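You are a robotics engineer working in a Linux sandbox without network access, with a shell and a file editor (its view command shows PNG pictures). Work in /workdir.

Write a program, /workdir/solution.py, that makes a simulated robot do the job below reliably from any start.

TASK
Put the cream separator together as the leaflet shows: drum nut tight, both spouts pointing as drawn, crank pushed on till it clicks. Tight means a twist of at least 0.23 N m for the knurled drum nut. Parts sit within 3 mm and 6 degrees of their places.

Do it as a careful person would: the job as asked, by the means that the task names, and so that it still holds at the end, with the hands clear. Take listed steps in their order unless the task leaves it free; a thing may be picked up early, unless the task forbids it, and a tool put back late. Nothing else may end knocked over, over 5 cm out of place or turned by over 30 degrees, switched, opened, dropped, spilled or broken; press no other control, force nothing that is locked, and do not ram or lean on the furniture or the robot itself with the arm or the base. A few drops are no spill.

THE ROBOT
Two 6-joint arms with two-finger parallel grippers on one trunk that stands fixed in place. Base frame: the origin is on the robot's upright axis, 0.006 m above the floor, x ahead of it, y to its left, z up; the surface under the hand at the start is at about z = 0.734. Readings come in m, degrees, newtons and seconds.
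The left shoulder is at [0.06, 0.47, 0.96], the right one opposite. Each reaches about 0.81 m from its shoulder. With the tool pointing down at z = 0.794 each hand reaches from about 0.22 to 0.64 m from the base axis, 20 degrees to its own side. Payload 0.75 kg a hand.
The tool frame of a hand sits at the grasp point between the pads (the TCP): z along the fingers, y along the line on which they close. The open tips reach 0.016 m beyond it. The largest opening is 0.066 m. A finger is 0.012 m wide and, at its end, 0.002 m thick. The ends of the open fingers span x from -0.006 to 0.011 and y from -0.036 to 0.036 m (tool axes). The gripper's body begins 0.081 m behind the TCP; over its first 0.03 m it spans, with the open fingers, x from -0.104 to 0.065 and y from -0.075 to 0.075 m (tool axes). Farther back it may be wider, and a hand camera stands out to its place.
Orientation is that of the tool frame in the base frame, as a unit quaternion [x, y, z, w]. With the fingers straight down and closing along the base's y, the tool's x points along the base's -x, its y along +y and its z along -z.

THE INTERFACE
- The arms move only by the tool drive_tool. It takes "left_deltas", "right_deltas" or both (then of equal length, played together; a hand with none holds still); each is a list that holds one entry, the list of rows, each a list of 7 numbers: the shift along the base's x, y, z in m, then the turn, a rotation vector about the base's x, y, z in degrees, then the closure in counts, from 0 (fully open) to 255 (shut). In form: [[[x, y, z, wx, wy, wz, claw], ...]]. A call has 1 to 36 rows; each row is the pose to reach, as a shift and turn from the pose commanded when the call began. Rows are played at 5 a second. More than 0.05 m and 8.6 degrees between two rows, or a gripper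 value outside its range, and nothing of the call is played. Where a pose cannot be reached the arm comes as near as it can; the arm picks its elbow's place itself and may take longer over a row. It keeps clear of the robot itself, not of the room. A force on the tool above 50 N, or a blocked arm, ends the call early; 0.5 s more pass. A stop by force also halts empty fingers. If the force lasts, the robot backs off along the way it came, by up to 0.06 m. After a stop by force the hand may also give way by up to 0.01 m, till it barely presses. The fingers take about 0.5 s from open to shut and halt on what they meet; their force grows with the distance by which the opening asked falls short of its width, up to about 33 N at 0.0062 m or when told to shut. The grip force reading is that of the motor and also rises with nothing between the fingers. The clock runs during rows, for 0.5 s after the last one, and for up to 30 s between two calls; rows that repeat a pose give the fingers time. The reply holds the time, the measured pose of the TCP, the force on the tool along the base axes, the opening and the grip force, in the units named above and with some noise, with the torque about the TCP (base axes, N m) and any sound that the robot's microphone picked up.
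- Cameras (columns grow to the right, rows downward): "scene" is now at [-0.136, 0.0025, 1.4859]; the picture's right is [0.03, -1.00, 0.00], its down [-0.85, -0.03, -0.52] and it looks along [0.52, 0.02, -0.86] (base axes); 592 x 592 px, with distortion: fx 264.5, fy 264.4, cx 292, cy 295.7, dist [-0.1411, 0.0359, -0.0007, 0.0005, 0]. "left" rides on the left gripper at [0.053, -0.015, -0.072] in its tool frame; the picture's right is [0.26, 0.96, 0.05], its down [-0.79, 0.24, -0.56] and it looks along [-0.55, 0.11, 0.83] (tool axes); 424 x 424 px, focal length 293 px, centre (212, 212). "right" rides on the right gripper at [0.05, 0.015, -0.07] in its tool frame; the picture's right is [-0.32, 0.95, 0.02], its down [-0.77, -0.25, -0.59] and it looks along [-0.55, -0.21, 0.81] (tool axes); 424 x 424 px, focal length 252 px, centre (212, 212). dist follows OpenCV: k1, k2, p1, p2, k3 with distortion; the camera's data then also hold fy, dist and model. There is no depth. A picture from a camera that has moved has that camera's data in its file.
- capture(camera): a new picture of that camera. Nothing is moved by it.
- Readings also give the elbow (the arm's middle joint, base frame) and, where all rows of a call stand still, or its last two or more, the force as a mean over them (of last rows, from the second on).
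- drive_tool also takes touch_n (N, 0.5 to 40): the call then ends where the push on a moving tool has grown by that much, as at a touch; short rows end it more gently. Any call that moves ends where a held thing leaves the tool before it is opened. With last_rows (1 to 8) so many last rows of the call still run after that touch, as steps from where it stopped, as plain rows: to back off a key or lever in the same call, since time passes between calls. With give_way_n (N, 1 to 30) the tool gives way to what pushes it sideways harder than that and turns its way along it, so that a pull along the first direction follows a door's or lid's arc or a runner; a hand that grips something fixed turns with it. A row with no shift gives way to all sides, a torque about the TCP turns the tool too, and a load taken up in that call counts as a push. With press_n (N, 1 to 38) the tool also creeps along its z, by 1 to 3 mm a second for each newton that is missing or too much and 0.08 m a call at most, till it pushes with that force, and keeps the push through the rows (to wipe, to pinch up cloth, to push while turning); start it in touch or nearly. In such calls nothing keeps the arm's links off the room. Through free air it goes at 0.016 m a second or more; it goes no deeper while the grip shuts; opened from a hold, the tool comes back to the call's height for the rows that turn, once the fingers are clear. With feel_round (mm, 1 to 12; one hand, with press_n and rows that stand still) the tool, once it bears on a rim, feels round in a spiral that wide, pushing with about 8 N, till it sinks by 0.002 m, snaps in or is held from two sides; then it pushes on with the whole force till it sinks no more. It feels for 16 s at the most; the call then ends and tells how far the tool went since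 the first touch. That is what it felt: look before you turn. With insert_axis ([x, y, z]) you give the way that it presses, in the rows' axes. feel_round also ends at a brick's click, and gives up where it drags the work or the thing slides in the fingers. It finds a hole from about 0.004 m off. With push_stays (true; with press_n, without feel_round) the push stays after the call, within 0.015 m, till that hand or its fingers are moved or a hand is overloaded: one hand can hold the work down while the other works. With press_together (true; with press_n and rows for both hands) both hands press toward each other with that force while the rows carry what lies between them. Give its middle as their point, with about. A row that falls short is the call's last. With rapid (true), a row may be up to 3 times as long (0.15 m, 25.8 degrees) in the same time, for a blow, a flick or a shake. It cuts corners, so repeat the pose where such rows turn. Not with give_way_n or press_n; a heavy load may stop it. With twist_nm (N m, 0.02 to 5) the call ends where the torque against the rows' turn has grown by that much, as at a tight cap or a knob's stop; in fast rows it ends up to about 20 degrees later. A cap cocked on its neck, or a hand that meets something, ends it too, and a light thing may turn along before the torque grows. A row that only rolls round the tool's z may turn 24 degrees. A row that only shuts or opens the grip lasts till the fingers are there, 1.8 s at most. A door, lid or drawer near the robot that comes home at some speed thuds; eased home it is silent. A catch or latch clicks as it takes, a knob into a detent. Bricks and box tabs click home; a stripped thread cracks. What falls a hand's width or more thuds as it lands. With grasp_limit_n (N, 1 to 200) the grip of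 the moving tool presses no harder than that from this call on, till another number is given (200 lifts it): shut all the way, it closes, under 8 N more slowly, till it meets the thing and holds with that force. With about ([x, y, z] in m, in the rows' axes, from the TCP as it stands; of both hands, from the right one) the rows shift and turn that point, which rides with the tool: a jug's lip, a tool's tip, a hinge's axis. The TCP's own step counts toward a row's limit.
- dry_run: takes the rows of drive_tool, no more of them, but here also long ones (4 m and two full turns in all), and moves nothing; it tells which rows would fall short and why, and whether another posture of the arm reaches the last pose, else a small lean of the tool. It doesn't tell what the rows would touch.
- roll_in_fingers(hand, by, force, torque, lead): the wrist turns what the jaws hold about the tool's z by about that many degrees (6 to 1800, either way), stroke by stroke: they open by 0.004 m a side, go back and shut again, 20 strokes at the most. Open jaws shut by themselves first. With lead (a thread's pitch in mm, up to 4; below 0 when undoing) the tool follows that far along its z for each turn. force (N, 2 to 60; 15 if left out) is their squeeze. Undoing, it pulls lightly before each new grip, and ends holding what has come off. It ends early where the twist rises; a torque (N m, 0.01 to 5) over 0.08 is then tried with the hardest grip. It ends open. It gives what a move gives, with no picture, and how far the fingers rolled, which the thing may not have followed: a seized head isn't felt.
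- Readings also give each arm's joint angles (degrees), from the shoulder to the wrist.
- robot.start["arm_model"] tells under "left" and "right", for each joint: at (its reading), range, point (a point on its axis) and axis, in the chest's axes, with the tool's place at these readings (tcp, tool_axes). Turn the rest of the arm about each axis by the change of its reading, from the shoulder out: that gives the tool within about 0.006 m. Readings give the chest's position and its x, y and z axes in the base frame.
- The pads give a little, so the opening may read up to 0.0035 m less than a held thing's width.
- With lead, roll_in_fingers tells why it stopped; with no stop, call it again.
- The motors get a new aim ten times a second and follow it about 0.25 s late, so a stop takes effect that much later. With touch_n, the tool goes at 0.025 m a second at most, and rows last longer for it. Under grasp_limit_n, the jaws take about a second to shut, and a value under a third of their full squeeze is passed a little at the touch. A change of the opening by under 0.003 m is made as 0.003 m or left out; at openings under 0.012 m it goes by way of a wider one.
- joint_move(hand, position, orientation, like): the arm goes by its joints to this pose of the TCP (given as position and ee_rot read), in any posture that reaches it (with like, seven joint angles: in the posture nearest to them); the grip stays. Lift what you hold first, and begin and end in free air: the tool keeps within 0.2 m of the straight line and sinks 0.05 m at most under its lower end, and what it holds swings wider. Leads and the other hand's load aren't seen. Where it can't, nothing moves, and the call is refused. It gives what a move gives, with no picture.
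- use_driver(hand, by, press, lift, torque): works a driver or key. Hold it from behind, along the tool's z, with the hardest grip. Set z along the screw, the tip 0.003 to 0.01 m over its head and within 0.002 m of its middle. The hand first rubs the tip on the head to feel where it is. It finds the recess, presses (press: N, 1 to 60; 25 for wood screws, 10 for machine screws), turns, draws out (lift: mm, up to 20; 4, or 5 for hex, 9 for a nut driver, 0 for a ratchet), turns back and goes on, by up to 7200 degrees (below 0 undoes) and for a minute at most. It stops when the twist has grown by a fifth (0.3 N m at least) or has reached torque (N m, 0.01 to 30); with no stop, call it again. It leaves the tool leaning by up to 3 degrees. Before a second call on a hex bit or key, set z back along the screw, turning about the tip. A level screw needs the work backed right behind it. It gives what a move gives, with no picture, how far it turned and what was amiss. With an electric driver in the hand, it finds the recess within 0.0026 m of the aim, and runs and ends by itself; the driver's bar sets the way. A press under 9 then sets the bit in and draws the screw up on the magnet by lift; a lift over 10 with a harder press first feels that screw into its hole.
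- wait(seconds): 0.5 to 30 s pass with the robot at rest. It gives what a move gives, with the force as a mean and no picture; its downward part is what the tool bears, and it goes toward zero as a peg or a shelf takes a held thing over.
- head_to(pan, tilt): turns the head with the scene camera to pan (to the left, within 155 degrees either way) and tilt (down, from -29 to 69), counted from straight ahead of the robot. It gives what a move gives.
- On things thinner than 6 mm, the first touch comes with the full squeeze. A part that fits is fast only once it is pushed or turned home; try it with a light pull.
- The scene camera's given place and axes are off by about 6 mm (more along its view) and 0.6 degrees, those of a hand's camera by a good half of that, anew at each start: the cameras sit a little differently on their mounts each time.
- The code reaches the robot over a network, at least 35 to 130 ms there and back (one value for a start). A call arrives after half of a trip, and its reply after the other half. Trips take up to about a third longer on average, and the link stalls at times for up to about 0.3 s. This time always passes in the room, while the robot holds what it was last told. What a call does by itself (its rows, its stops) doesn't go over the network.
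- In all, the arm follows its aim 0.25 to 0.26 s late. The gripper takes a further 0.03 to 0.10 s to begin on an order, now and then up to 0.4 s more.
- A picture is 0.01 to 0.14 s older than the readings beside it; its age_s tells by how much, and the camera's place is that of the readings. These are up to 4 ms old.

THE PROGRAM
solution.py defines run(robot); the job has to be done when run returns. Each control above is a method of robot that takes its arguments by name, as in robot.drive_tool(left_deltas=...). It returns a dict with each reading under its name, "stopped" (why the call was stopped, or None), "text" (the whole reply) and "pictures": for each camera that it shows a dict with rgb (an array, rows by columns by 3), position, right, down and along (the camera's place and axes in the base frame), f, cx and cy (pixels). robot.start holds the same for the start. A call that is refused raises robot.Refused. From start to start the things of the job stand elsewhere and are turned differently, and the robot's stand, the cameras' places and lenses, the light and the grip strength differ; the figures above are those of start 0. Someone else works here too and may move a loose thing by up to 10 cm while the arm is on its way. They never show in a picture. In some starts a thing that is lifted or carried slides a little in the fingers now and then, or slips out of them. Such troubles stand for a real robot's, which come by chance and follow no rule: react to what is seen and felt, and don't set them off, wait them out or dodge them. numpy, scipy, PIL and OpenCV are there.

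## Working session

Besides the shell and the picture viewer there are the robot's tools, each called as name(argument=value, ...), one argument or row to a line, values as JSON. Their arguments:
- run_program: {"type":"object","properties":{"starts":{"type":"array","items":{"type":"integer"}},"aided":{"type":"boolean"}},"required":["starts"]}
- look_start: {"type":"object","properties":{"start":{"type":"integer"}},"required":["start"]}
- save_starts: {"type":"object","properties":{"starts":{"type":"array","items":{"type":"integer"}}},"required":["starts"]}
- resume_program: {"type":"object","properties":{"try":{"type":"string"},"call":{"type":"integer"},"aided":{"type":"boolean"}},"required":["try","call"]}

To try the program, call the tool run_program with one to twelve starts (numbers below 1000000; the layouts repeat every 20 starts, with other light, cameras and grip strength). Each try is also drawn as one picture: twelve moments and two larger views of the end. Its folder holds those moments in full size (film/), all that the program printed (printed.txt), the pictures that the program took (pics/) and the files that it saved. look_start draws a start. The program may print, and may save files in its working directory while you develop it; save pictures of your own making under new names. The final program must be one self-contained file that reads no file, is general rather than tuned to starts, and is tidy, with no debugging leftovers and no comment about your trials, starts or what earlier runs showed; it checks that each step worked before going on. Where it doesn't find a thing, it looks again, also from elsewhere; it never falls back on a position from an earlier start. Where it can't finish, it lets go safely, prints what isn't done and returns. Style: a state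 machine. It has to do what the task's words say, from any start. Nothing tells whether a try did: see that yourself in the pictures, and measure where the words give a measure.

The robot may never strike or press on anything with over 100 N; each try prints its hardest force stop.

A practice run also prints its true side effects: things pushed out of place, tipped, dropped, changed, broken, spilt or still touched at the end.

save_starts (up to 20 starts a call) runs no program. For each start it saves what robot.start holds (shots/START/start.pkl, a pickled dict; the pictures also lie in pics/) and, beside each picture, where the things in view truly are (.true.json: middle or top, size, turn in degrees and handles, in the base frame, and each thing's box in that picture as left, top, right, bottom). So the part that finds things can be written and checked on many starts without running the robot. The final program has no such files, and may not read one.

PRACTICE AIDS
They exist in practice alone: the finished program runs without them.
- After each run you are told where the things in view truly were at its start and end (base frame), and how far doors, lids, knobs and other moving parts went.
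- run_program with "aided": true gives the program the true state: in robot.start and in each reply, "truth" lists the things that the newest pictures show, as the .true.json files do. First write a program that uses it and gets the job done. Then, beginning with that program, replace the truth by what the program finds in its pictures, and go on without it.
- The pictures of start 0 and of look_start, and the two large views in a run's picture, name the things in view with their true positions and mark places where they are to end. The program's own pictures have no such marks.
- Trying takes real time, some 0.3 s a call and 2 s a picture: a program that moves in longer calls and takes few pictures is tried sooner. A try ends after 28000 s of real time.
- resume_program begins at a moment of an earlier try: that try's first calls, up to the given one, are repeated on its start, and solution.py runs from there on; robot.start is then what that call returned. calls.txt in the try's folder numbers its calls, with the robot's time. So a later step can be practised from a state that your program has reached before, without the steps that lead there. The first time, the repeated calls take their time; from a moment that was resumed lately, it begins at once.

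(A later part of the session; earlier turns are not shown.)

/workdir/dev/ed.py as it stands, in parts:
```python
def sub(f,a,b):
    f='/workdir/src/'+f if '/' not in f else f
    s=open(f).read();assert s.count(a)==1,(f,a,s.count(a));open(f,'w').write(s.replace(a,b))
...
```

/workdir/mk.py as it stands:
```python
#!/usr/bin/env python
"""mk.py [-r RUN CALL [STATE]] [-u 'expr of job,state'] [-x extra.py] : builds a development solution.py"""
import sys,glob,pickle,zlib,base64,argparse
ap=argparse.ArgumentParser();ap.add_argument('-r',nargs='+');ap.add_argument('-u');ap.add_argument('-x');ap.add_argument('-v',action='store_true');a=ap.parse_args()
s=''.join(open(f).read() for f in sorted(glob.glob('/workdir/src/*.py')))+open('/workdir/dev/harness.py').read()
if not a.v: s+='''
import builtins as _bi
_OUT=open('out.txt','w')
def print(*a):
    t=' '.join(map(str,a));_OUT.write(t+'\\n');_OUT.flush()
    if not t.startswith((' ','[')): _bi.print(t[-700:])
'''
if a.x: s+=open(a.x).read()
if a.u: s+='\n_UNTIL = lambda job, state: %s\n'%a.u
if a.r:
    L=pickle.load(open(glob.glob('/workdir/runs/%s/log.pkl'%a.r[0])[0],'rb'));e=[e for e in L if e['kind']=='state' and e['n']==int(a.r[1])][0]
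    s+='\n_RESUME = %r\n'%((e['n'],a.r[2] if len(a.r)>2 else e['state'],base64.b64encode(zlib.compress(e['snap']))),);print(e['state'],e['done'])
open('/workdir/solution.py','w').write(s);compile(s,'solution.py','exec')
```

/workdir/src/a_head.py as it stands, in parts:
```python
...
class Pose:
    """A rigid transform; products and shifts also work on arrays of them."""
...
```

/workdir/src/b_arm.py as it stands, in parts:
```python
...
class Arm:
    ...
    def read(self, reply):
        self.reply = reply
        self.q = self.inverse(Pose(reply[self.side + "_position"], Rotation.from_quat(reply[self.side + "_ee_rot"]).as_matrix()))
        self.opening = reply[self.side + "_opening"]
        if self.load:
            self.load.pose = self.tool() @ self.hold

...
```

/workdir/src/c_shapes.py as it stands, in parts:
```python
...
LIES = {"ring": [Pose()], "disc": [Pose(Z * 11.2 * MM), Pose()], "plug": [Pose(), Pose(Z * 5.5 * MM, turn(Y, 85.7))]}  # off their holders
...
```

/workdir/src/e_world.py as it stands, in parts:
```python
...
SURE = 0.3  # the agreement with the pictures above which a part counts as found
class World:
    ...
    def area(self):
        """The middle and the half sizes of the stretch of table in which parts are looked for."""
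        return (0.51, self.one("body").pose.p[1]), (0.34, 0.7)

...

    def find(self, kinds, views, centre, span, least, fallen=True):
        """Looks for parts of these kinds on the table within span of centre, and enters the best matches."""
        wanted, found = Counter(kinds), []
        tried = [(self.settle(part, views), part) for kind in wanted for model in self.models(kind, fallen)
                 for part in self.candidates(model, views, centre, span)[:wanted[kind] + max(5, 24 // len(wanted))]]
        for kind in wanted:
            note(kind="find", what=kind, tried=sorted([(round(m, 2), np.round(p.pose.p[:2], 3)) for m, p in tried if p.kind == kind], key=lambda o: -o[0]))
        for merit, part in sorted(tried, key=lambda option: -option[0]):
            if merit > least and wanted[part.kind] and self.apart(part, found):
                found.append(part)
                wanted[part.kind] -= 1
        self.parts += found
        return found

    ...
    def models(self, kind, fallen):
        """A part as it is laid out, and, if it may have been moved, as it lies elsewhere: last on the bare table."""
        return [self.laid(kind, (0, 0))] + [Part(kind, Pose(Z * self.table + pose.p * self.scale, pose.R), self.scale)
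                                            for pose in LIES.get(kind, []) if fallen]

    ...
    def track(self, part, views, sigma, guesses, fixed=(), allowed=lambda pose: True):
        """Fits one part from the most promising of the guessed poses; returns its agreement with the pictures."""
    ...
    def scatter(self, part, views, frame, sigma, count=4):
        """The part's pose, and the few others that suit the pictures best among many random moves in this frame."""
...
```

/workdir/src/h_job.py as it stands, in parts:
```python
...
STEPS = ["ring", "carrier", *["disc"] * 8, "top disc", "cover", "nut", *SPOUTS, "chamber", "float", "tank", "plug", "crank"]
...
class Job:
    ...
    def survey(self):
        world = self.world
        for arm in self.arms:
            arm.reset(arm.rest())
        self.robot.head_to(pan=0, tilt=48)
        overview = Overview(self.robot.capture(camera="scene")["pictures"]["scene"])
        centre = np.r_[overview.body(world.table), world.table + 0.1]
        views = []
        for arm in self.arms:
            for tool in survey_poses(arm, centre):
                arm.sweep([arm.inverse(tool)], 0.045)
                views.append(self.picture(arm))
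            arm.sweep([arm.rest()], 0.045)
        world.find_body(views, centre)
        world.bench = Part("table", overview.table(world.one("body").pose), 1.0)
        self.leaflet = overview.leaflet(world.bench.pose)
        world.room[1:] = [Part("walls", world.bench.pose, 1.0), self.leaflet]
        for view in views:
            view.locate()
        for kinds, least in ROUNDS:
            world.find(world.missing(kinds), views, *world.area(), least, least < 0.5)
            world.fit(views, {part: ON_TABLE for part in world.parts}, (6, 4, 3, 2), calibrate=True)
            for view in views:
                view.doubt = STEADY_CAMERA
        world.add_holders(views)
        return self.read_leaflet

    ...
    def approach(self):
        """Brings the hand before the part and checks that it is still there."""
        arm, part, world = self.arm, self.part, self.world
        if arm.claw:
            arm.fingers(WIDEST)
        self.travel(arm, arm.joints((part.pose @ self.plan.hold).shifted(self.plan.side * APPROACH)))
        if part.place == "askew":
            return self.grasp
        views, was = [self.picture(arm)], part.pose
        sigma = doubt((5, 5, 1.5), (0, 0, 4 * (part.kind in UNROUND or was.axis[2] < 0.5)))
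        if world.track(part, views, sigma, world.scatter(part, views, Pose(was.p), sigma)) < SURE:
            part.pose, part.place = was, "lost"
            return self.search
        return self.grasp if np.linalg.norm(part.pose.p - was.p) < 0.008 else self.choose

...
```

```bash
cd /workdir && cat src/a_head.py src/b_arm.py
```

```text
"""Puts a cream separator together with two arms, guided by the hand cameras."""
from collections import Counter, namedtuple
from contextlib import suppress
from copy import copy
from functools import cached_property, lru_cache
from heapq import merge
from itertools import compress, product

import cv2
import numpy as np
from scipy.sparse.csgraph import dijkstra
from scipy.spatial.distance import cdist
from scipy.spatial.transform import Rotation

MM = 0.001
X, Y, Z = np.eye(3)


# ---------------------------------------------------------------- geometry

def unit(v):
    v = np.asarray(v, float)
    return v / (np.linalg.norm(v, axis=-1, keepdims=True) + 1e-12)


def spin(vector):
    """Rotation matrix of a rotation vector in radians."""
    return cv2.Rodrigues(np.asarray(vector, float))[0]


def turn(axis, degrees):
    return spin(unit(axis) * np.radians(degrees))


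def rotvec(matrix):
    return Rotation.from_matrix(matrix).as_rotvec()


def between(a, b):
    """The smallest rotation that takes direction a to direction b."""
    a, b = unit(a), unit(b)
    axis = np.cross(a, b)
    return spin(unit(axis) * np.arctan2(np.linalg.norm(axis), a @ b))


def angle(a, b):
    return float(np.degrees(np.arccos(np.clip(unit(a) @ unit(b), -1, 1))))


def heading(v):
    return float(np.degrees(np.arctan2(v[1], v[0])))


def wrap(degrees):
    return (degrees + 180.0) % 360.0 - 180.0


class Pose:
    """A rigid transform; products and shifts also work on arrays of them."""

    def __init__(self, p=(0, 0, 0), R=None):
        self.p = np.array(p, float)
        self.R = np.eye(3) if R is None else np.array(R, float)

    def __matmul__(self, other):
        return Pose(self.p + (self.R @ other.p[..., None])[..., 0], self.R @ other.R)

    def __getitem__(self, k):
        return Pose(self.p[k], self.R[k])

    def __call__(self, points):
        return np.asarray(points, float) @ self.R.T + self.p

    def local(self, points):
        return (np.asarray(points, float) - self.p) @ self.R

    def inv(self):
        return Pose(-self.R.T @ self.p, self.R.T)

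    def shifted(self, by):
        return Pose(self.p + by, self.R)

    def turned(self, R, about=None):
        about = self.p if about is None else about
        return Pose(about + R @ (self.p - about), R @ self.R)

    def towards(self, other, share):
        return Pose(self.p + share * (other.p - self.p), spin(share * rotvec(other.R @ self.R.T)) @ self.R)

    def angle(self, other):
        return float(np.degrees(np.arccos(np.clip((np.trace(self.R.T @ other.R) - 1) / 2, -1, 1))))

    @property
    def axis(self):
        return self.R[..., 2]


# ---------------------------------------------------------------- arms

class Stopped(Exception):
    """A move ended early, or a step did not work."""


WIDEST = 0.066
SIGHT = np.array([0, -0.1, 1])  # in a hand camera's frame: the middle of what the open fingers leave free
# Cross-sections of a finger in mm: along the tool's z, from and to along x, from and to outward of the pad.
FINGER = np.array([(-81, -21, 21, 4, 26), (-60, -29, 29, 5, 26), (-47, -24, 30, 4, 25), (-35, -19, 21, 3, 22),
                   (0, -7, 14, 0, 7), (16, -6, 11.5, 0, 2)])


def finger_spheres():
    spheres = []
    for z in (15, 12.5, 9.5, 6, 2, -3, -9, -17, -27, -39, -53, -69):
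        x0, x1, y0, y1 = (np.interp(z, FINGER[:, 0], column) for column in FINGER.T[1:])
        r = (y1 - y0) / 2
        spheres += [(x, y0 + r, z, r) for x in np.linspace(x0 + r, x1 - r, int((x1 - x0) / (r + 2)) + 1)]
    return np.array(spheres) * MM


FINGER_SPHERES = finger_spheres()
# The rail and its edges, the camera, the housing and the wrist.
GRIPPER_SPHERES = np.array([*product((-6.5, 6.5), range(-60, 61, 20), [-95.5], [15.5]),
                            *product((-16.5, 16.5), range(-70, 71, 20), (-86, -105), [6]),
                            (54, 17, -82, 15.5), (34, 8, -87, 9), (-80, 0, -116, 31), (-48, 0, -116, 25),
                            (0, 0, -125, 36), (0, 0, -150, 40), (0, 0, -175, 36)]) * MM


class Arm:
    """One arm: kinematics, its calibration, and moves that allow for sag and joint friction."""

    AXES = (Z, Y, Y, X, Y, X)
    # Likely size of the errors: shift and tilt of the base, joint offsets, shift and turn of the camera.
    DOUBT = np.r_[[3 * MM] * 3, np.radians([0.2, 0.2, 0.9, 0.5, 0.5, 2, 2, 2]),
                  2.5 * MM, 2.5 * MM, 4 * MM, np.radians([0.3] * 3)]
    LIMITS = np.radians([(-168, -170, 16, -165, 14, -168), (168, -10, 160, 165, 122, 168)])
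    SPARE = np.radians([5, 1.2, 9, 8, 3, 5])
    WEIGHTS = np.array([7.8, 7.8, 8.8])  # N: upper arm, forearm, hand
    GIVE = np.radians([0.3, 0.28, 0.17, 0.8, 0.33, 1.2])  # of each joint, per N m

    def __init__(self, robot, side):
        self.robot, self.side = robot, side
        self.sign = 1 if side == "left" else -1
        model = robot.start["arm_model"][side]
        chest = np.array(robot.start["chest position"])
        points = np.array([model["point"][1], model["point"][3], model["point"][5], model["tcp"]]) + chest
        self.shoulder = points[0]
        self.links = np.linalg.norm(np.diff(points, axis=0), axis=1)
        tool = Pose(points[3], Rotation.from_matrix(np.transpose(model["tool_axes"])).as_matrix())
        self.mount = tool.inv() @ camera_pose(robot.start["pictures"][side])
        self.errors = np.zeros(17)
        self.lag, self.lag_doubt = np.zeros((6, 2)), np.tile(np.diag(np.radians([0.3, 0.08]) ** 2), (6, 1, 1))
        self.claw, self.load, self.hold = 0, None, Pose()
        self.read(robot.start)
        self.aim, self.adrift, self.sliding = self.q, True, np.zeros(6)

    def imagined(self, opening, load=None, hold=None):
        """A copy to plan with."""
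        arm = copy(self)
        arm.opening, arm.load, arm.hold = opening, load, hold
        return arm

    def frames(self, q):
        """The frame after each joint, and last the tool's."""
        frame, out = Pose(self.shoulder), []
        for axis, value, length in zip(self.AXES, q, (0, 0, self.links[0], self.links[1], 0, 0)):
            frame = frame @ Pose(X * length, spin(axis * value))
            out.append(frame)
        return out + [frame @ Pose(X * self.links[2], turn(Y, 90))]

    def forward(self, q):
        return self.frames(q)[-1]

    def inverse(self, pose):
        """The posture with the elbow up and the wrist bent forward."""
        upper, fore, hand = self.links
        x, y, z = np.moveaxis(pose.p - hand * pose.axis - self.shoulder, -1, 0)
        bend = np.arccos(np.clip((x * x + y * y + z * z - upper ** 2 - fore ** 2) / (2 * upper * fore), -1, 1))
        lift = np.arctan2(z, np.hypot(x, y)) + np.arctan2(fore * np.sin(bend), upper + fore * np.cos(bend))
        waist, slope = np.arctan2(y, x), (bend - lift)[..., None]
        out = np.stack([np.cos(waist), np.sin(waist), 0 * waist], axis=-1)
        along, aside, under = ((axis[..., None] * pose.R).sum(-2) for axis in (
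            out * np.cos(slope) - Z * np.sin(slope), out[..., [1, 0, 2]] * [-1, 1, 1], -out * np.sin(slope) - Z * np.cos(slope)))
        return np.stack([waist, -lift, bend, np.arctan2(aside[..., 2], under[..., 2]),
                         np.arccos(np.clip(along[..., 2], -1, 1)), np.arctan2(along[..., 1], -along[..., 0])], axis=-1)

    def base(self):
        return Pose().turned(spin([*self.errors[3:5], 0]), self.shoulder).shifted(self.errors[:3])

    def tool(self, q=None):
        """Where the tool truly is at these joint readings."""
        return self.base() @ self.forward((self.q if q is None else q) + self.errors[5:11])

    def joints(self, pose):
        """The joint readings at which the tool truly has this pose."""
        return self.inverse(self.base().inv() @ pose) - self.errors[5:11]

    def eye(self):
        return self.mount @ Pose(self.errors[11:14], spin(self.errors[14:]))

    def jacobian(self, q, point):
        """How a point that rides on the tool shifts and turns with each joint."""
        frames = self.frames(q + self.errors[5:11])[:6]
        axes = np.array([frame.R @ axis for frame, axis in zip(frames, self.AXES)])
        return np.hstack([np.cross(axes, point - np.array([frame.p for frame in frames])), axes]).T

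    def eye_jacobian(self, q):
        """How the camera shifts and turns with each of the errors."""
        lens = self.forward(q + self.errors[5:11]) @ self.eye()
        jacobian = np.zeros((6, 17))
        jacobian[:3, :3], jacobian[:3, 11:14], jacobian[3:, 14:] = np.eye(3), lens.R, lens.R
        jacobian[:, 3:5] = np.hstack([np.cross([X, Y], lens.p - self.shoulder), [X, Y]]).T
        jacobian[:, 5:11] = self.jacobian(q, lens.p)
        return jacobian

    def gaze(self, target, bearing, dip, distance, cant=0.0):
        """The tool's pose in which its camera has the target between the open fingers."""
        sight = turn(Z, bearing) @ turn(Y, dip) @ X
        R = turn(Z, bearing) @ turn(Y, dip + 123)
        R = turn(sight, cant) @ between(R @ self.mount.R @ SIGHT, sight) @ R
        return Pose(target - sight * distance - R @ self.mount.p, R)

    def rest(self):
        return self.inverse(Pose(self.shoulder + [0.2, 0, 0.19], turn(Y, 180)))

    def reaches(self, path):
        return ((path > self.LIMITS[0] - self.SPARE) & (path < self.LIMITS[1] + self.SPARE)).all()

    def strain(self, q):
        """How awkward a posture is: 0 well inside the joints' ranges, infinite outside them."""
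        room = np.degrees(np.minimum(q - self.LIMITS[0], self.LIMITS[1] - q))
        cost = np.maximum(0, 1 - room / [10, 5, 30, 60, 15, 20]) ** 2 @ [1, 1, 3, 1, 1, 1]
        return cost + np.where(room.min(-1) < 0, np.inf, 0)

    def spheres(self, q, opening):
        """Spheres that cover the fingers, the gripper and the arm's links."""
        frames = self.frames(q + self.errors[5:11])
        fingers = FINGER_SPHERES + [0, opening / 2, 0, 0]
        hand = np.vstack([fingers, fingers * [1, -1, 1, 1], GRIPPER_SPHERES * [1, -self.sign, 1, 1]])
        links = np.vstack([np.linspace(frames[4].p, frames[2].p, 10), np.linspace(frames[2].p, frames[1].p, 6)[1:3]])
        return self.base()(np.vstack([frames[6](hand[:, :3]), links])), np.r_[hand[:, 3], np.full(len(links), 0.042)]

    def band(self, q):
        """Sag and friction: the middle and the half width of the range in which each joint rests beside its aim."""
        frames = self.frames(q)
        centres = np.array([(frames[1].p + frames[2].p) / 2, (frames[2].p + frames[4].p) / 2, frames[6]([-0.02, 0, -0.1])])
        shoulder, elbow, roll = (self.WEIGHTS[j - 1:] @ np.cross(Z, centres[j - 1:] - frames[j].p) @ frames[j].R @ axis
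                                 for j, axis in ((1, Y), (2, Y), (3, X)))
        return self.lag + np.radians([[0, 0.5 + 0.115 * shoulder, 0.1 * elbow, 0.6 * roll, 0, 0],
                                      [0.16, 0.55 + 0.075 * shoulder, 0.4, 0.2, 0.2, 0.2]]).T

    def learn(self, travel):
        """Kalman update of each joint's band from where it has come to rest."""
        self.lag_doubt += np.radians([0.06, 0.005]) ** 2 * np.eye(2) + (travel * np.array([0.012, 0.002])) ** 2 * np.eye(2)
        for j, (middle, half) in enumerate(self.band(self.q)):
            lag = self.q[j] - self.aim[j] - middle
            if abs(self.sliding[j]) < 1 and abs(lag) > half:
                self.sliding[j] = -np.sign(lag)
            if abs(self.sliding[j]) == 1:
                row = np.array([1, -self.sliding[j]])
                gain = self.lag_doubt[j] @ row / (row @ self.lag_doubt[j] @ row + np.radians(0.03) ** 2)
                self.lag[j] += gain * (lag + self.sliding[j] * half)
                self.lag_doubt[j] -= np.outer(gain, row @ self.lag_doubt[j])

    def read(self, reply):
        self.reply = reply
        self.q = self.inverse(Pose(reply[self.side + "_position"], Rotation.from_quat(reply[self.side + "_ee_rot"]).as_matrix()))
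        self.opening = reply[self.side + "_opening"]
        if self.load:
            self.load.pose = self.tool() @ self.hold

    def reset(self, q):
        """Goes to q by an absolute command, after which the motors' aim is known."""
        pose = self.forward(q)
        self.read(self.robot.joint_move(hand=self.side, position=pose.p.tolist(),
                                        orientation=Rotation.from_matrix(pose.R).as_quat().tolist()))
        self.aim, self.adrift = q, False
        self.lag[:, 0] = 0
        self.feel_friction()

    def feel_friction(self):
        middle, half = self.band(self.q).T
        self.sliding = np.clip((self.aim + middle - self.q) / half, -1, 1)

    def send(self, aims, **options):
        """Plays these aims of the motors; returns False if the robot ended the move early."""
        poses = [self.forward(self.aim)]
        for aim in map(self.forward, aims):
            last = poses[-1]
            count = int(max(np.linalg.norm(aim.p - last.p) / 0.048, aim.angle(last) / 8.3)) + 1
            poses += [last.towards(aim, (k + 1) / count) for k in range(count)]
        for k in range(0, len(poses) - 1, 36):
            rows = [[*(pose.p - poses[k].p).tolist(), *np.degrees(rotvec(pose.R @ poses[k].R.T)).tolist(), self.claw]
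                    for pose in poses[k + 1:k + 37]]
            self.read(self.robot.drive_tool(**{self.side + "_deltas": [rows]}, **options))
            if self.reply["stopped"] or "out of reach" in self.reply["text"]:
                note(kind="stop", text=self.reply["text"].split("time_s")[0], stopped=self.reply["stopped"])
                self.aim, self.adrift, self.sliding = self.q - self.band(self.q)[:, 0], True, np.zeros(6)
                self.lag_doubt[:, 0, 0] += np.radians(1) ** 2
                return False
        self.aim = aims[-1]
        return True

    def follow(self, path, free=True, **options):
        """Moves through these postures. In free air, the lag at the end is learnt from."""
        aims, first, last = [], self.q, self.q
        for q in path:
            self.sliding = np.clip(self.sliding + (q - last) / np.radians(0.04), -1, 1)
            middle, half = self.band(q).T
            aims.append(q - middle + self.sliding * half)
            last = q
        if not self.send(aims + aims[-1:], **options):
            raise Stopped(self.reply["stopped"] or "out of reach")
        if free:
            self.learn(abs(self.q - first).max())

    def sweep(self, postures, pace=0.03):
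        """Moves by the joints through a few postures, starting and ending gently."""
        path = []
        for a, b in zip([self.q, *postures], postures):
            share = np.linspace(0, 1, int(1.5 * self.way(a, b) / pace) + 2)[1:]
            path += [a + (b - a) * s * s * (3 - 2 * s) for s in share]
        self.follow(path)

    def way(self, a, b):
        return float(np.linalg.norm((a - b) * [0.55, 0.5, 0.35, 0.2, 0.22, 0.2]))

    def easiest(self, goal, onward):
        """The goal, or a pose that leans slightly from it and so spares the big joints a needless reversal."""
        q = self.joints(goal)
        needless = (self.joints(goal.shifted(onward * MM)) - q) * self.sliding > np.radians(-0.02)
        jacobian = self.jacobian(q, goal(self.hold.p) if self.load else goal.p) * np.repeat([1, 0.04], 3)[:, None]
        options = []
        for still in ([], [1], [2], [1, 2]):
            change, moving = np.zeros(6), np.setdiff1d(range(6), still)
            change[still] = (self.q - q)[still]
            change[moving] = np.linalg.lstsq(jacobian[:, moving], -jacobian @ change, rcond=None)[0]
            reverses = needless & ((q + change - self.q) * self.sliding < -1e-6)
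            options.append((np.linalg.norm(jacobian @ change) + reverses @ [0, 0.8, 0.4, 0, 0, 0] * MM, q + change))
        return self.tool(min(options, key=lambda option: option[0])[1])

    def line(self, goal, pace=0.012, free=True, **options):
        """Moves the tool straight to a pose."""
        tool = self.tool()
        count = int(max(np.linalg.norm(goal.p - tool.p) / pace, goal.angle(tool) / 5)) + 1
        path = np.array([self.joints(tool.towards(goal, (k + 1) / count)) for k in range(count)])
        if not self.reaches(path):
            raise Stopped("out of reach")
        self.follow(path, free, **options)

    def settle(self, goal, onward, within, pace=0.012):
        """One step of a straight approach, with corrections. Returns False if something holds the tool back."""
        point, misses, lag = self.hold.p if self.load else np.zeros(3), [], self.lag.copy()
        for slack in (1, 1.2, 1.5, 2, 2):
            self.line(self.easiest(goal, onward), pace)
            note(kind="miss", arm=self, goal=goal)
            miss = self.tool()(point) - goal(point)
            ahead = miss @ onward
            if np.linalg.norm(miss - onward * max(ahead, 0.35 * ahead)) < within * slack:
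                break
            goal = goal.shifted(onward * max(ahead, 0))
            misses.append(miss - onward * max(ahead, 0))
            if len(misses) > 1 and np.linalg.norm(sum(misses)) > 9 * MM and misses[-1] @ misses[-2] > 0.7 * misses[-2] @ misses[-2]:
                self.lag = lag
                return False
        return True

    def twist(self, tool, centre, degrees, pace, torque):
        """Turns the tool clockwise about an upright axis. Returns False if the torque stopped it."""
        turns = np.linspace(0, degrees, int(degrees / pace) + 2)[1:]
        try:
            self.follow([self.joints(tool.turned(turn(Z, -by), centre)) for by in turns], False, twist_nm=torque)
        except Stopped as reason:
            if "torque" not in str(reason):
                raise
            return False
        return True

    def push(self, tool, force):
        """Aims so far beyond this pose that the soft joints press the load on with this force."""
        q = self.joints(tool)
        self.sliding = np.clip((self.joints(tool.shifted(unit(force) * 0.01)) - q) / np.radians(1), -1, 1)
        middle, half = self.band(q).T
        aim = q - middle + self.sliding * half + self.GIVE * (force @ self.jacobian(q, self.load.pose.p)[:3])
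        if not self.send([*np.linspace(self.aim, aim, int(self.way(self.aim, aim) / 0.008) + 3)[1:], aim]):
            raise Stopped(self.reply["stopped"] or "out of reach")

    def relax(self):
        self.push(self.tool(), np.zeros(3))

    def fingers(self, opening, force=200):
        self.claw = int(np.clip(round(255 * (1 - opening / WIDEST)), 0, 255))
        self.send([self.aim] * 3, grasp_limit_n=force)


def camera_pose(picture):
    axes = np.transpose([picture["right"], picture["down"], picture["along"]])
    return Pose(picture["position"], Rotation.from_matrix(axes).as_matrix())
```

```bash
cd /workdir && cat dev/harness.py | head -90; ls runs | tail -30; grep -n "find" runs/029_start204/out.txt | head -40 | cut -c1-330
```

```text
# ---- development harness
import pickle as _pickle, traceback as _tb, time as _time, io as _io, base64 as _b64, zlib as _zlib
_LOG = []; _G = globals(); _SPY = [None]; _RGB = {}; _RESUME = None; _UNTIL = None; _TRUTH = {}
np.set_printoptions(linewidth=200, suppress=True, precision=1)
class _Halt(BaseException): pass
def _dumps(o):
    ids = {id(s): ('solid', k, i) for k, v in SHAPES.items() for i, s in enumerate(v)}
    ids.update({id(v): ('shape', k) for k, v in SHAPES.items()})
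    class P(_pickle.Pickler):
        def persistent_id(s, x):
            if isinstance(x, type) and _G.get(x.__name__) is x: return ('class', x.__name__)
            if x is _SPY[0]: return ('robot',)
            if isinstance(x, View): return ('none',)
            return ids.get(id(x))
    f = _io.BytesIO(); P(f).dump(o); return f.getvalue()
def _loads(b, robot=None):
    class U(_pickle.Unpickler):
        def persistent_load(s, k):
            return {'class': lambda: _G.get('_OLD' + k[1], _G[k[1]]), 'robot': lambda: robot, 'none': lambda: None, 'shape': lambda: SHAPES[k[1]], 'solid': lambda: SHAPES[k[1]][k[2]]}[k[0]]()
    return U(_io.BytesIO(b)).load()
def note(kind, **k):
    n = _SPY[0].n if _SPY[0] else 0
    if kind == 'state':
        job = k.pop('job'); k['done'] = job.done; k['snap'] = _dumps(job); _G['_JOB'] = job
        print('[%d] %s %d %s  cpu %.0f' % (n, k['state'].upper(), job.done, (STEPS + ['-'])[job.done], _time.process_time()))
        if _UNTIL and _UNTIL(job, k['state']): _LOG.append(dict(kind=kind, n=n, **k)); raise _Halt()
    elif kind == 'track':
        p = k.pop('part'); g = k.pop('guess'); w = _JOB.world
        k['views'] = [dict(n=_RGB.get(id(v.rgb), (0,))[0], side=v.arm.side, p=v.pose.p, R=v.pose.R, f=v.focal, c=v.centre, free=np.packbits(v.free)) for v in k['views']]
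        k['part'] = (p.kind, p.pose.p, p.pose.R); k['parts'] = [(o.kind, o.pose.p, o.pose.R, o.place) for o in w.parts if o is not p]; k['scale'] = w.scale
        print('   track', p.kind, [v['n'] for v in k['views']], 'merit', ' '.join('%d' % (m * 100) for m in k['merits']), 'moved', (p.pose.p - g.p) * 1e3, np.degrees(rotvec(p.pose.R @ g.R.T)), 'on body', w.one('body').local(p.pose.p) * 1e3 if p.place != 'table' else '')
    elif kind == 'miss':
        a = k.pop('arm'); g = k.pop('goal'); F = turn(Z, heading(g.p - a.shoulder))
        k['miss'] = (a.tool().p - g.p) @ F * 1e3
        print('   [%d] miss' % n, k['miss'], '%.1fdeg' % a.tool().angle(g), 'open %.1f' % (a.opening * 1e3), 'F', np.array(a.reply.get(a.side + '_mean force', a.reply[a.side + '_force'])) @ F, 'T', np.array(a.reply[a.side + '_ft_torque']).tolist())
    elif kind == 'plan':
        p = k.pop('plan')
        if p.arm: print('   plan %.2f' % p.cost, p.arm.side, 'lean %.0f' % (angle(p.hold.axis, -Z) * np.sign(-p.hold.R[2, 0] + 1e-6)), 'q', np.round(np.degrees(p.arm.joints(_JOB.part.pose @ p.hold))), np.round(np.degrees(p.arm.joints(p.goal.pose @ p.hold))))
        else: print('   no plan')
    elif kind == 'find': print('   find', k['what'], ' '.join('%d' % (m * 100) for m, p in k['tried'][:10 if k['what'] == 'disc' else 3]), k['tried'][0][1].tolist() if k['tried'] else '')
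    elif kind not in ('call', 'start'): print('   [%d]' % n, kind, k)
    _LOG.append(dict(kind=kind, n=n, **k))
def _slim(r):
    r = dict(r); r['pictures'] = {c: {a: b for a, b in p.items() if a != 'rgb'} for c, p in r.get('pictures', {}).items()}; return r
class _Spy:
    def __init__(s, r): s._r = r; s.start = r.start; s.Refused = r.Refused; s.n = 0
    def __getattr__(s, name):
        def call(**k):
            s.n += 1
            r = getattr(s._r, name)(**k)
            if name == 'capture':
                for p in r['pictures'].values(): _RGB[id(p['rgb'])] = (s.n, p['rgb'])
            note(kind='call', name=name, args=k, r=_slim(r))
            extra = [l for l in r['text'].split('\n') if l and not l.startswith(('time_s', 'left', 'right', 'chest', 'head', 'stops so', 'stopped in'))]
            if extra and name != 'capture': print('   [%d] >>' % s.n, ' | '.join(extra)[:400])
            return r
        return call
_run = run
def run(robot):
    _LOG.clear(); spy = _SPY[0] = _Spy(robot); note(kind='start', r=_slim(robot.start)); t = _time.time()
    try:
        if _RESUME:
            spy.n = _RESUME[0]; job = _loads(_zlib.decompress(_b64.b64decode(_RESUME[2])), spy); _G['_JOB'] = job
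            if '_patch' in _G: _patch(job)
            job.run(getattr(job, _RESUME[1]))
        else: _run(spy)
    except _Halt: pass
    except Exception: print(_tb.format_exc())
    _pickle.dump(_LOG, open('log.pkl', 'wb')); print('wall', round(_time.time() - t), 'cpu', round(_time.process_time()), 'calls', spy.n)
027_start9
028_start100
028_start107
028_start110
028_start111
028_start112
028_start113
028_start114
028_start115
028_start116
028_start117
028_start118
028_start119
029_start204
029_start207
029_start210
029_start211
029_start212
029_start213
029_start214
029_start215
029_start216
029_start219
030_start214
031_start215
032_start215
033_start215
034_start215
035_start215
036_start215
2:   find tank 78 [0.496, -0.546]
3:   find milk spout 83 27 0 [0.586, 0.076]
4:   find cream spout 89 2 0 [0.69, -0.143]
5:   find chamber 59 38 19 [0.747, 0.279]
6:   find ring 84 23 20 [0.461, -0.288]
7:   find float 92 13 9 [0.384, -0.013]
8:   find carrier 76 10 3 [0.454, -0.18]
9:   find disc 82 72 69 62 62 57 47 43 36 22 [0.44, 0.084]
10:   find top disc 55 48 27 [0.614, 0.364]
11:   find cover 63 18 14 [0.354, -0.193]
12:   find nut 83 25 23 [0.36, -0.113]
13:   find plug 12 9 8 [0.814, 0.065]
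14:   find crank 69 17 10 [0.298, -0.436]
15:   find stand 65 50 46 [0.605, -0.422]
16:   find disc 47 45 43 38 37 19 17 15 13 12 [0.386, 0.19]
17:   find top disc 55 26 22 [0.614, 0.365]
18:   find plug 55 50 19 [0.611, -0.432]
325:   find disc 73 56 9 7 7 6 6 5 4 3 [0.412, 0.27]
```

```bash
cd /workdir && cat > dev/t38.py <<'E'
import glob,re,collections,sys
import numpy as np
M=collections.defaultdict(list)
for f in sorted(glob.glob('/workdir/runs/0%s_start*/out.txt'%sys.argv[1])):
    L=open(f).read().split('\n')
    st=None
    for i,l in enumerate(L):
        m=re.match(r'\[(\d+)\] ([A-Z_]+) ',l)
        if m: st=m.group(2);n=m.group(1)
        m=re.match(r'   track (.*?) \[.*?\] merit (-?\d+)',l)
        if m and st=='APPROACH': M[m.group(1)].append((int(m.group(2)),f.split('/')[3],n))
for k,v in M.items():
    v.sort();print(k,len(v),'median',v[len(v)//2][0],v[:6])
E
python dev/t38.py '2[89]'; sed -n 316,330p runs/029_start204/out.txt | cut -c1-200; grep -n "track disc \[364" runs/029_start204/out.txt
```

```text
ring 22 median 86 [(82, '028_start116', '64'), (84, '028_start100', '62'), (84, '028_start118', '64'), (84, '029_start207', '62'), (84, '029_start212', '62'), (85, '028_start115', '64')]
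carrier 21 median 71 [(2, '029_start207', '93'), (64, '029_start210', '120'), (68, '028_start119', '96'), (68, '029_start211', '120'), (69, '028_start107', '94'), (70, '028_start110', '94')]
disc 161 median 74 [(32, '029_start204', '362'), (60, '029_start216', '255'), (62, '029_start204', '262'), (62, '029_start216', '321'), (64, '028_start116', '260'), (64, '028_start116', '294')]
top disc 22 median 79 [(73, '029_start213', '418'), (74, '029_start204', '411'), (75, '028_start107', '406'), (76, '028_start116', '394'), (77, '029_start213', '395'), (77, '029_start216', '389')]
cover 19 median 63 [(55, '029_start204', '443'), (56, '028_start118', '426'), (57, '028_start111', '472'), (57, '029_start211', '451'), (57, '029_start213', '454'), (60, '028_start107', '437')]
nut 19 median 80 [(71, '028_start107', '488'), (72, '028_start107', '467'), (72, '029_start207', '457'), (72, '029_start219', '480'), (76, '028_start119', '511'), (76, '029_start210', '503')]
milk spout 24 median 71 [(65, '029_start214', '678'), (67, '028_start100', '650'), (67, '029_start216', '680'), (68, '028_start100', '680'), (68, '029_start213', '668'), (69, '029_start204', '620')]
cream spout 24 median 78 [(71, '029_start212', '681'), (72, '029_start207', '647'), (72, '029_start216', '720'), (73, '029_start215', '758'), (74, '028_start118', '639'), (75, '029_start211', '666')]
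chamber 16 median 73 [(68, '028_start115', '719'), (69, '029_start210', '725'), (71, '029_start213', '735'), (72, '028_start117', '847'), (72, '029_start215', '792'), (72, '029_start216', '753')]
float 16 median 79 [(72, '029_start216', '780'), (75, '028_start115', '745'), (76, '029_start212', '742'), (76, '029_start215', '820'), (77, '029_start214', '800'), (78, '028_start111', '759')]
tank 20 median 74 [(69, '029_start213', '825'), (71, '029_start207', '744'), (71, '029_start212', '775'), (71, '029_start215', '850'), (72, '028_start117', '914'), (72, '028_start118', '737')]
plug 17 median 66 [(10, '028_start115', '831'), (63, '029_start212', '809'), (63, '029_start219', '896'), (65, '028_start117', '942'), (65, '029_start216', '860'), (66, '028_start100', '898')]
crank 13 median 77 [(-6, '029_start219', '938'), (74, '029_start213', '893'), (74, '029_start219', '947'), (75, '029_start210', '861'), (76, '028_start117', '1018'), (76, '029_start215', '933')]
   [366] miss [-0.3 -0.3 -0.3] 0.3deg open 65.9 F [-8.   1.7  5.7] T [0.16, -0.2, 0.19]
   [367] miss [1.1 0.2 0.9] 0.3deg open 65.9 F [-7.3  2.1  6.4] T [0.17, -0.17, 0.22]
   [368] miss [ 0.8 -2.   2.4] 0.8deg open 65.9 F [-11.2  -0.1  10.5] T [-0.28, -0.05, -0.16]
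   [369] miss [ 1.6 -2.1  2.4] 0.7deg open 64.4 F [-13.5  -2.7  17. ] T [-1.03, 0.13, -0.76]
   [370] miss [ 1.4 -2.   2.3] 0.7deg open 65.2 F [-17.   -1.3  18.6] T [-1.31, 0.22, -0.82]
grasp: the fingers are held back
[370] RECOVER 9 disc  cpu 124
[372] CHOOSE 9 disc  cpu 124
[372] SEARCH 9 disc  cpu 124
   find disc 73 56 9 7 7 6 6 5 4 3 [0.412, 0.27]
[378] CHOOSE 9 disc  cpu 125
   plan 1.84 left lean 55 q [ -5. -43. 110. -86.  56. 149.] [-50. -30.  44.   4.  23.  -9.]
[378] APPROACH 9 disc  cpu 126
   track disc [380] merit 67 67 67 67 67 moved [ 0.6  0.4 -0.2] [ 0. -0. -0.] on body 
[380] GRASP 9 disc  cpu 126
313:   track disc [364] merit 32 32 -2 4 3 0 moved [ 1.7  0.5 -0.1] [ 0.  0. -0.] on body 
```

```bash
cd /workdir && cat dev/ed.py && cat > dev/e42.py <<'E'
from ed import *
sub('e_world','def find(self, kinds, views, centre, span, least, fallen=True):','def find(self, kinds, views, centre, span, least, fallen=LIES):')
sub('e_world','for pose in LIES.get(kind, []) if fallen]','for pose in LIES.get(kind, []) if kind in fallen]')
sub('h_job','*world.area(), least, least < 0.5)','*world.area(), least, ["plug"] * (least < 0.5))')
sub('h_job','''        if world.track(part, views, sigma, world.scatter(part, views, Pose(was.p), sigma)) < SURE:''','''        least = SURE if self.tries["find the " + STEPS[self.done]] > 2 else 0.45
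        if world.track(part, views, sigma, world.scatter(part, views, Pose(was.p), sigma)) < least:''')
E
cd dev && python e42.py && cd .. && ./mk.py -u 'max([v for k,v in job.tries.items() if "tighten" not in k and "seated" not in k],default=0)>4'
```

```text
def sub(f,a,b):
    f='/workdir/src/'+f if '/' not in f else f
    s=open(f).read();assert s.count(a)==1,(f,a,s.count(a));open(f,'w').write(s.replace(a,b))
def cut(f,a,b,new):
    f='/workdir/src/'+f if '/' not in f else f
    s=open(f).read();assert s.count(a)==1,(f,a,s.count(a));i=s.index(a);j=s.index(b,i+1) if b else len(s);open(f,'w').write(s[:i]+new+s[j:])Traceback (most recent call last):
  File "/workdir/dev/e42.py", line 2, in <module>
    sub('e_world','def find(self, kinds, views, centre, span, least, fallen=True):','def find(self, kinds, views, centre, span, least, fallen=LIES):')
    ~~~^^^^^^^^^^^^^^^^^^^^^^^^^^^^^^^^^^^^^^^^^^^^^^^^^^^^^^^^^^^^^^^^^^^^^^^^^^^^^^^^^^^^^^^^^^^^^^^^^^^^^^^^^^^^^^^^^^^^^^^^^^^^^^^^^^^^^^^^^^^^^^^
  File "/workdir/dev/ed.py", line 3, in sub
    s=open(f).read();assert s.count(a)==1,(f,a,s.count(a));open(f,'w').write(s.replace(a,b))
      ~~~~^^^
FileNotFoundError: [Errno 2] No such file or directory: '/workdir/src/e_world'
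```

```bash
cd /workdir && sed -i "s/'e_world'/'e_world.py'/; s/'h_job'/'h_job.py'/" dev/e42.py && cd dev && python e42.py && cd .. && ./mk.py -u 'max([v for k,v in job.tries.items() if "tighten" not in k and "seated" not in k],default=0)>4'
```

```text
(no output)
```

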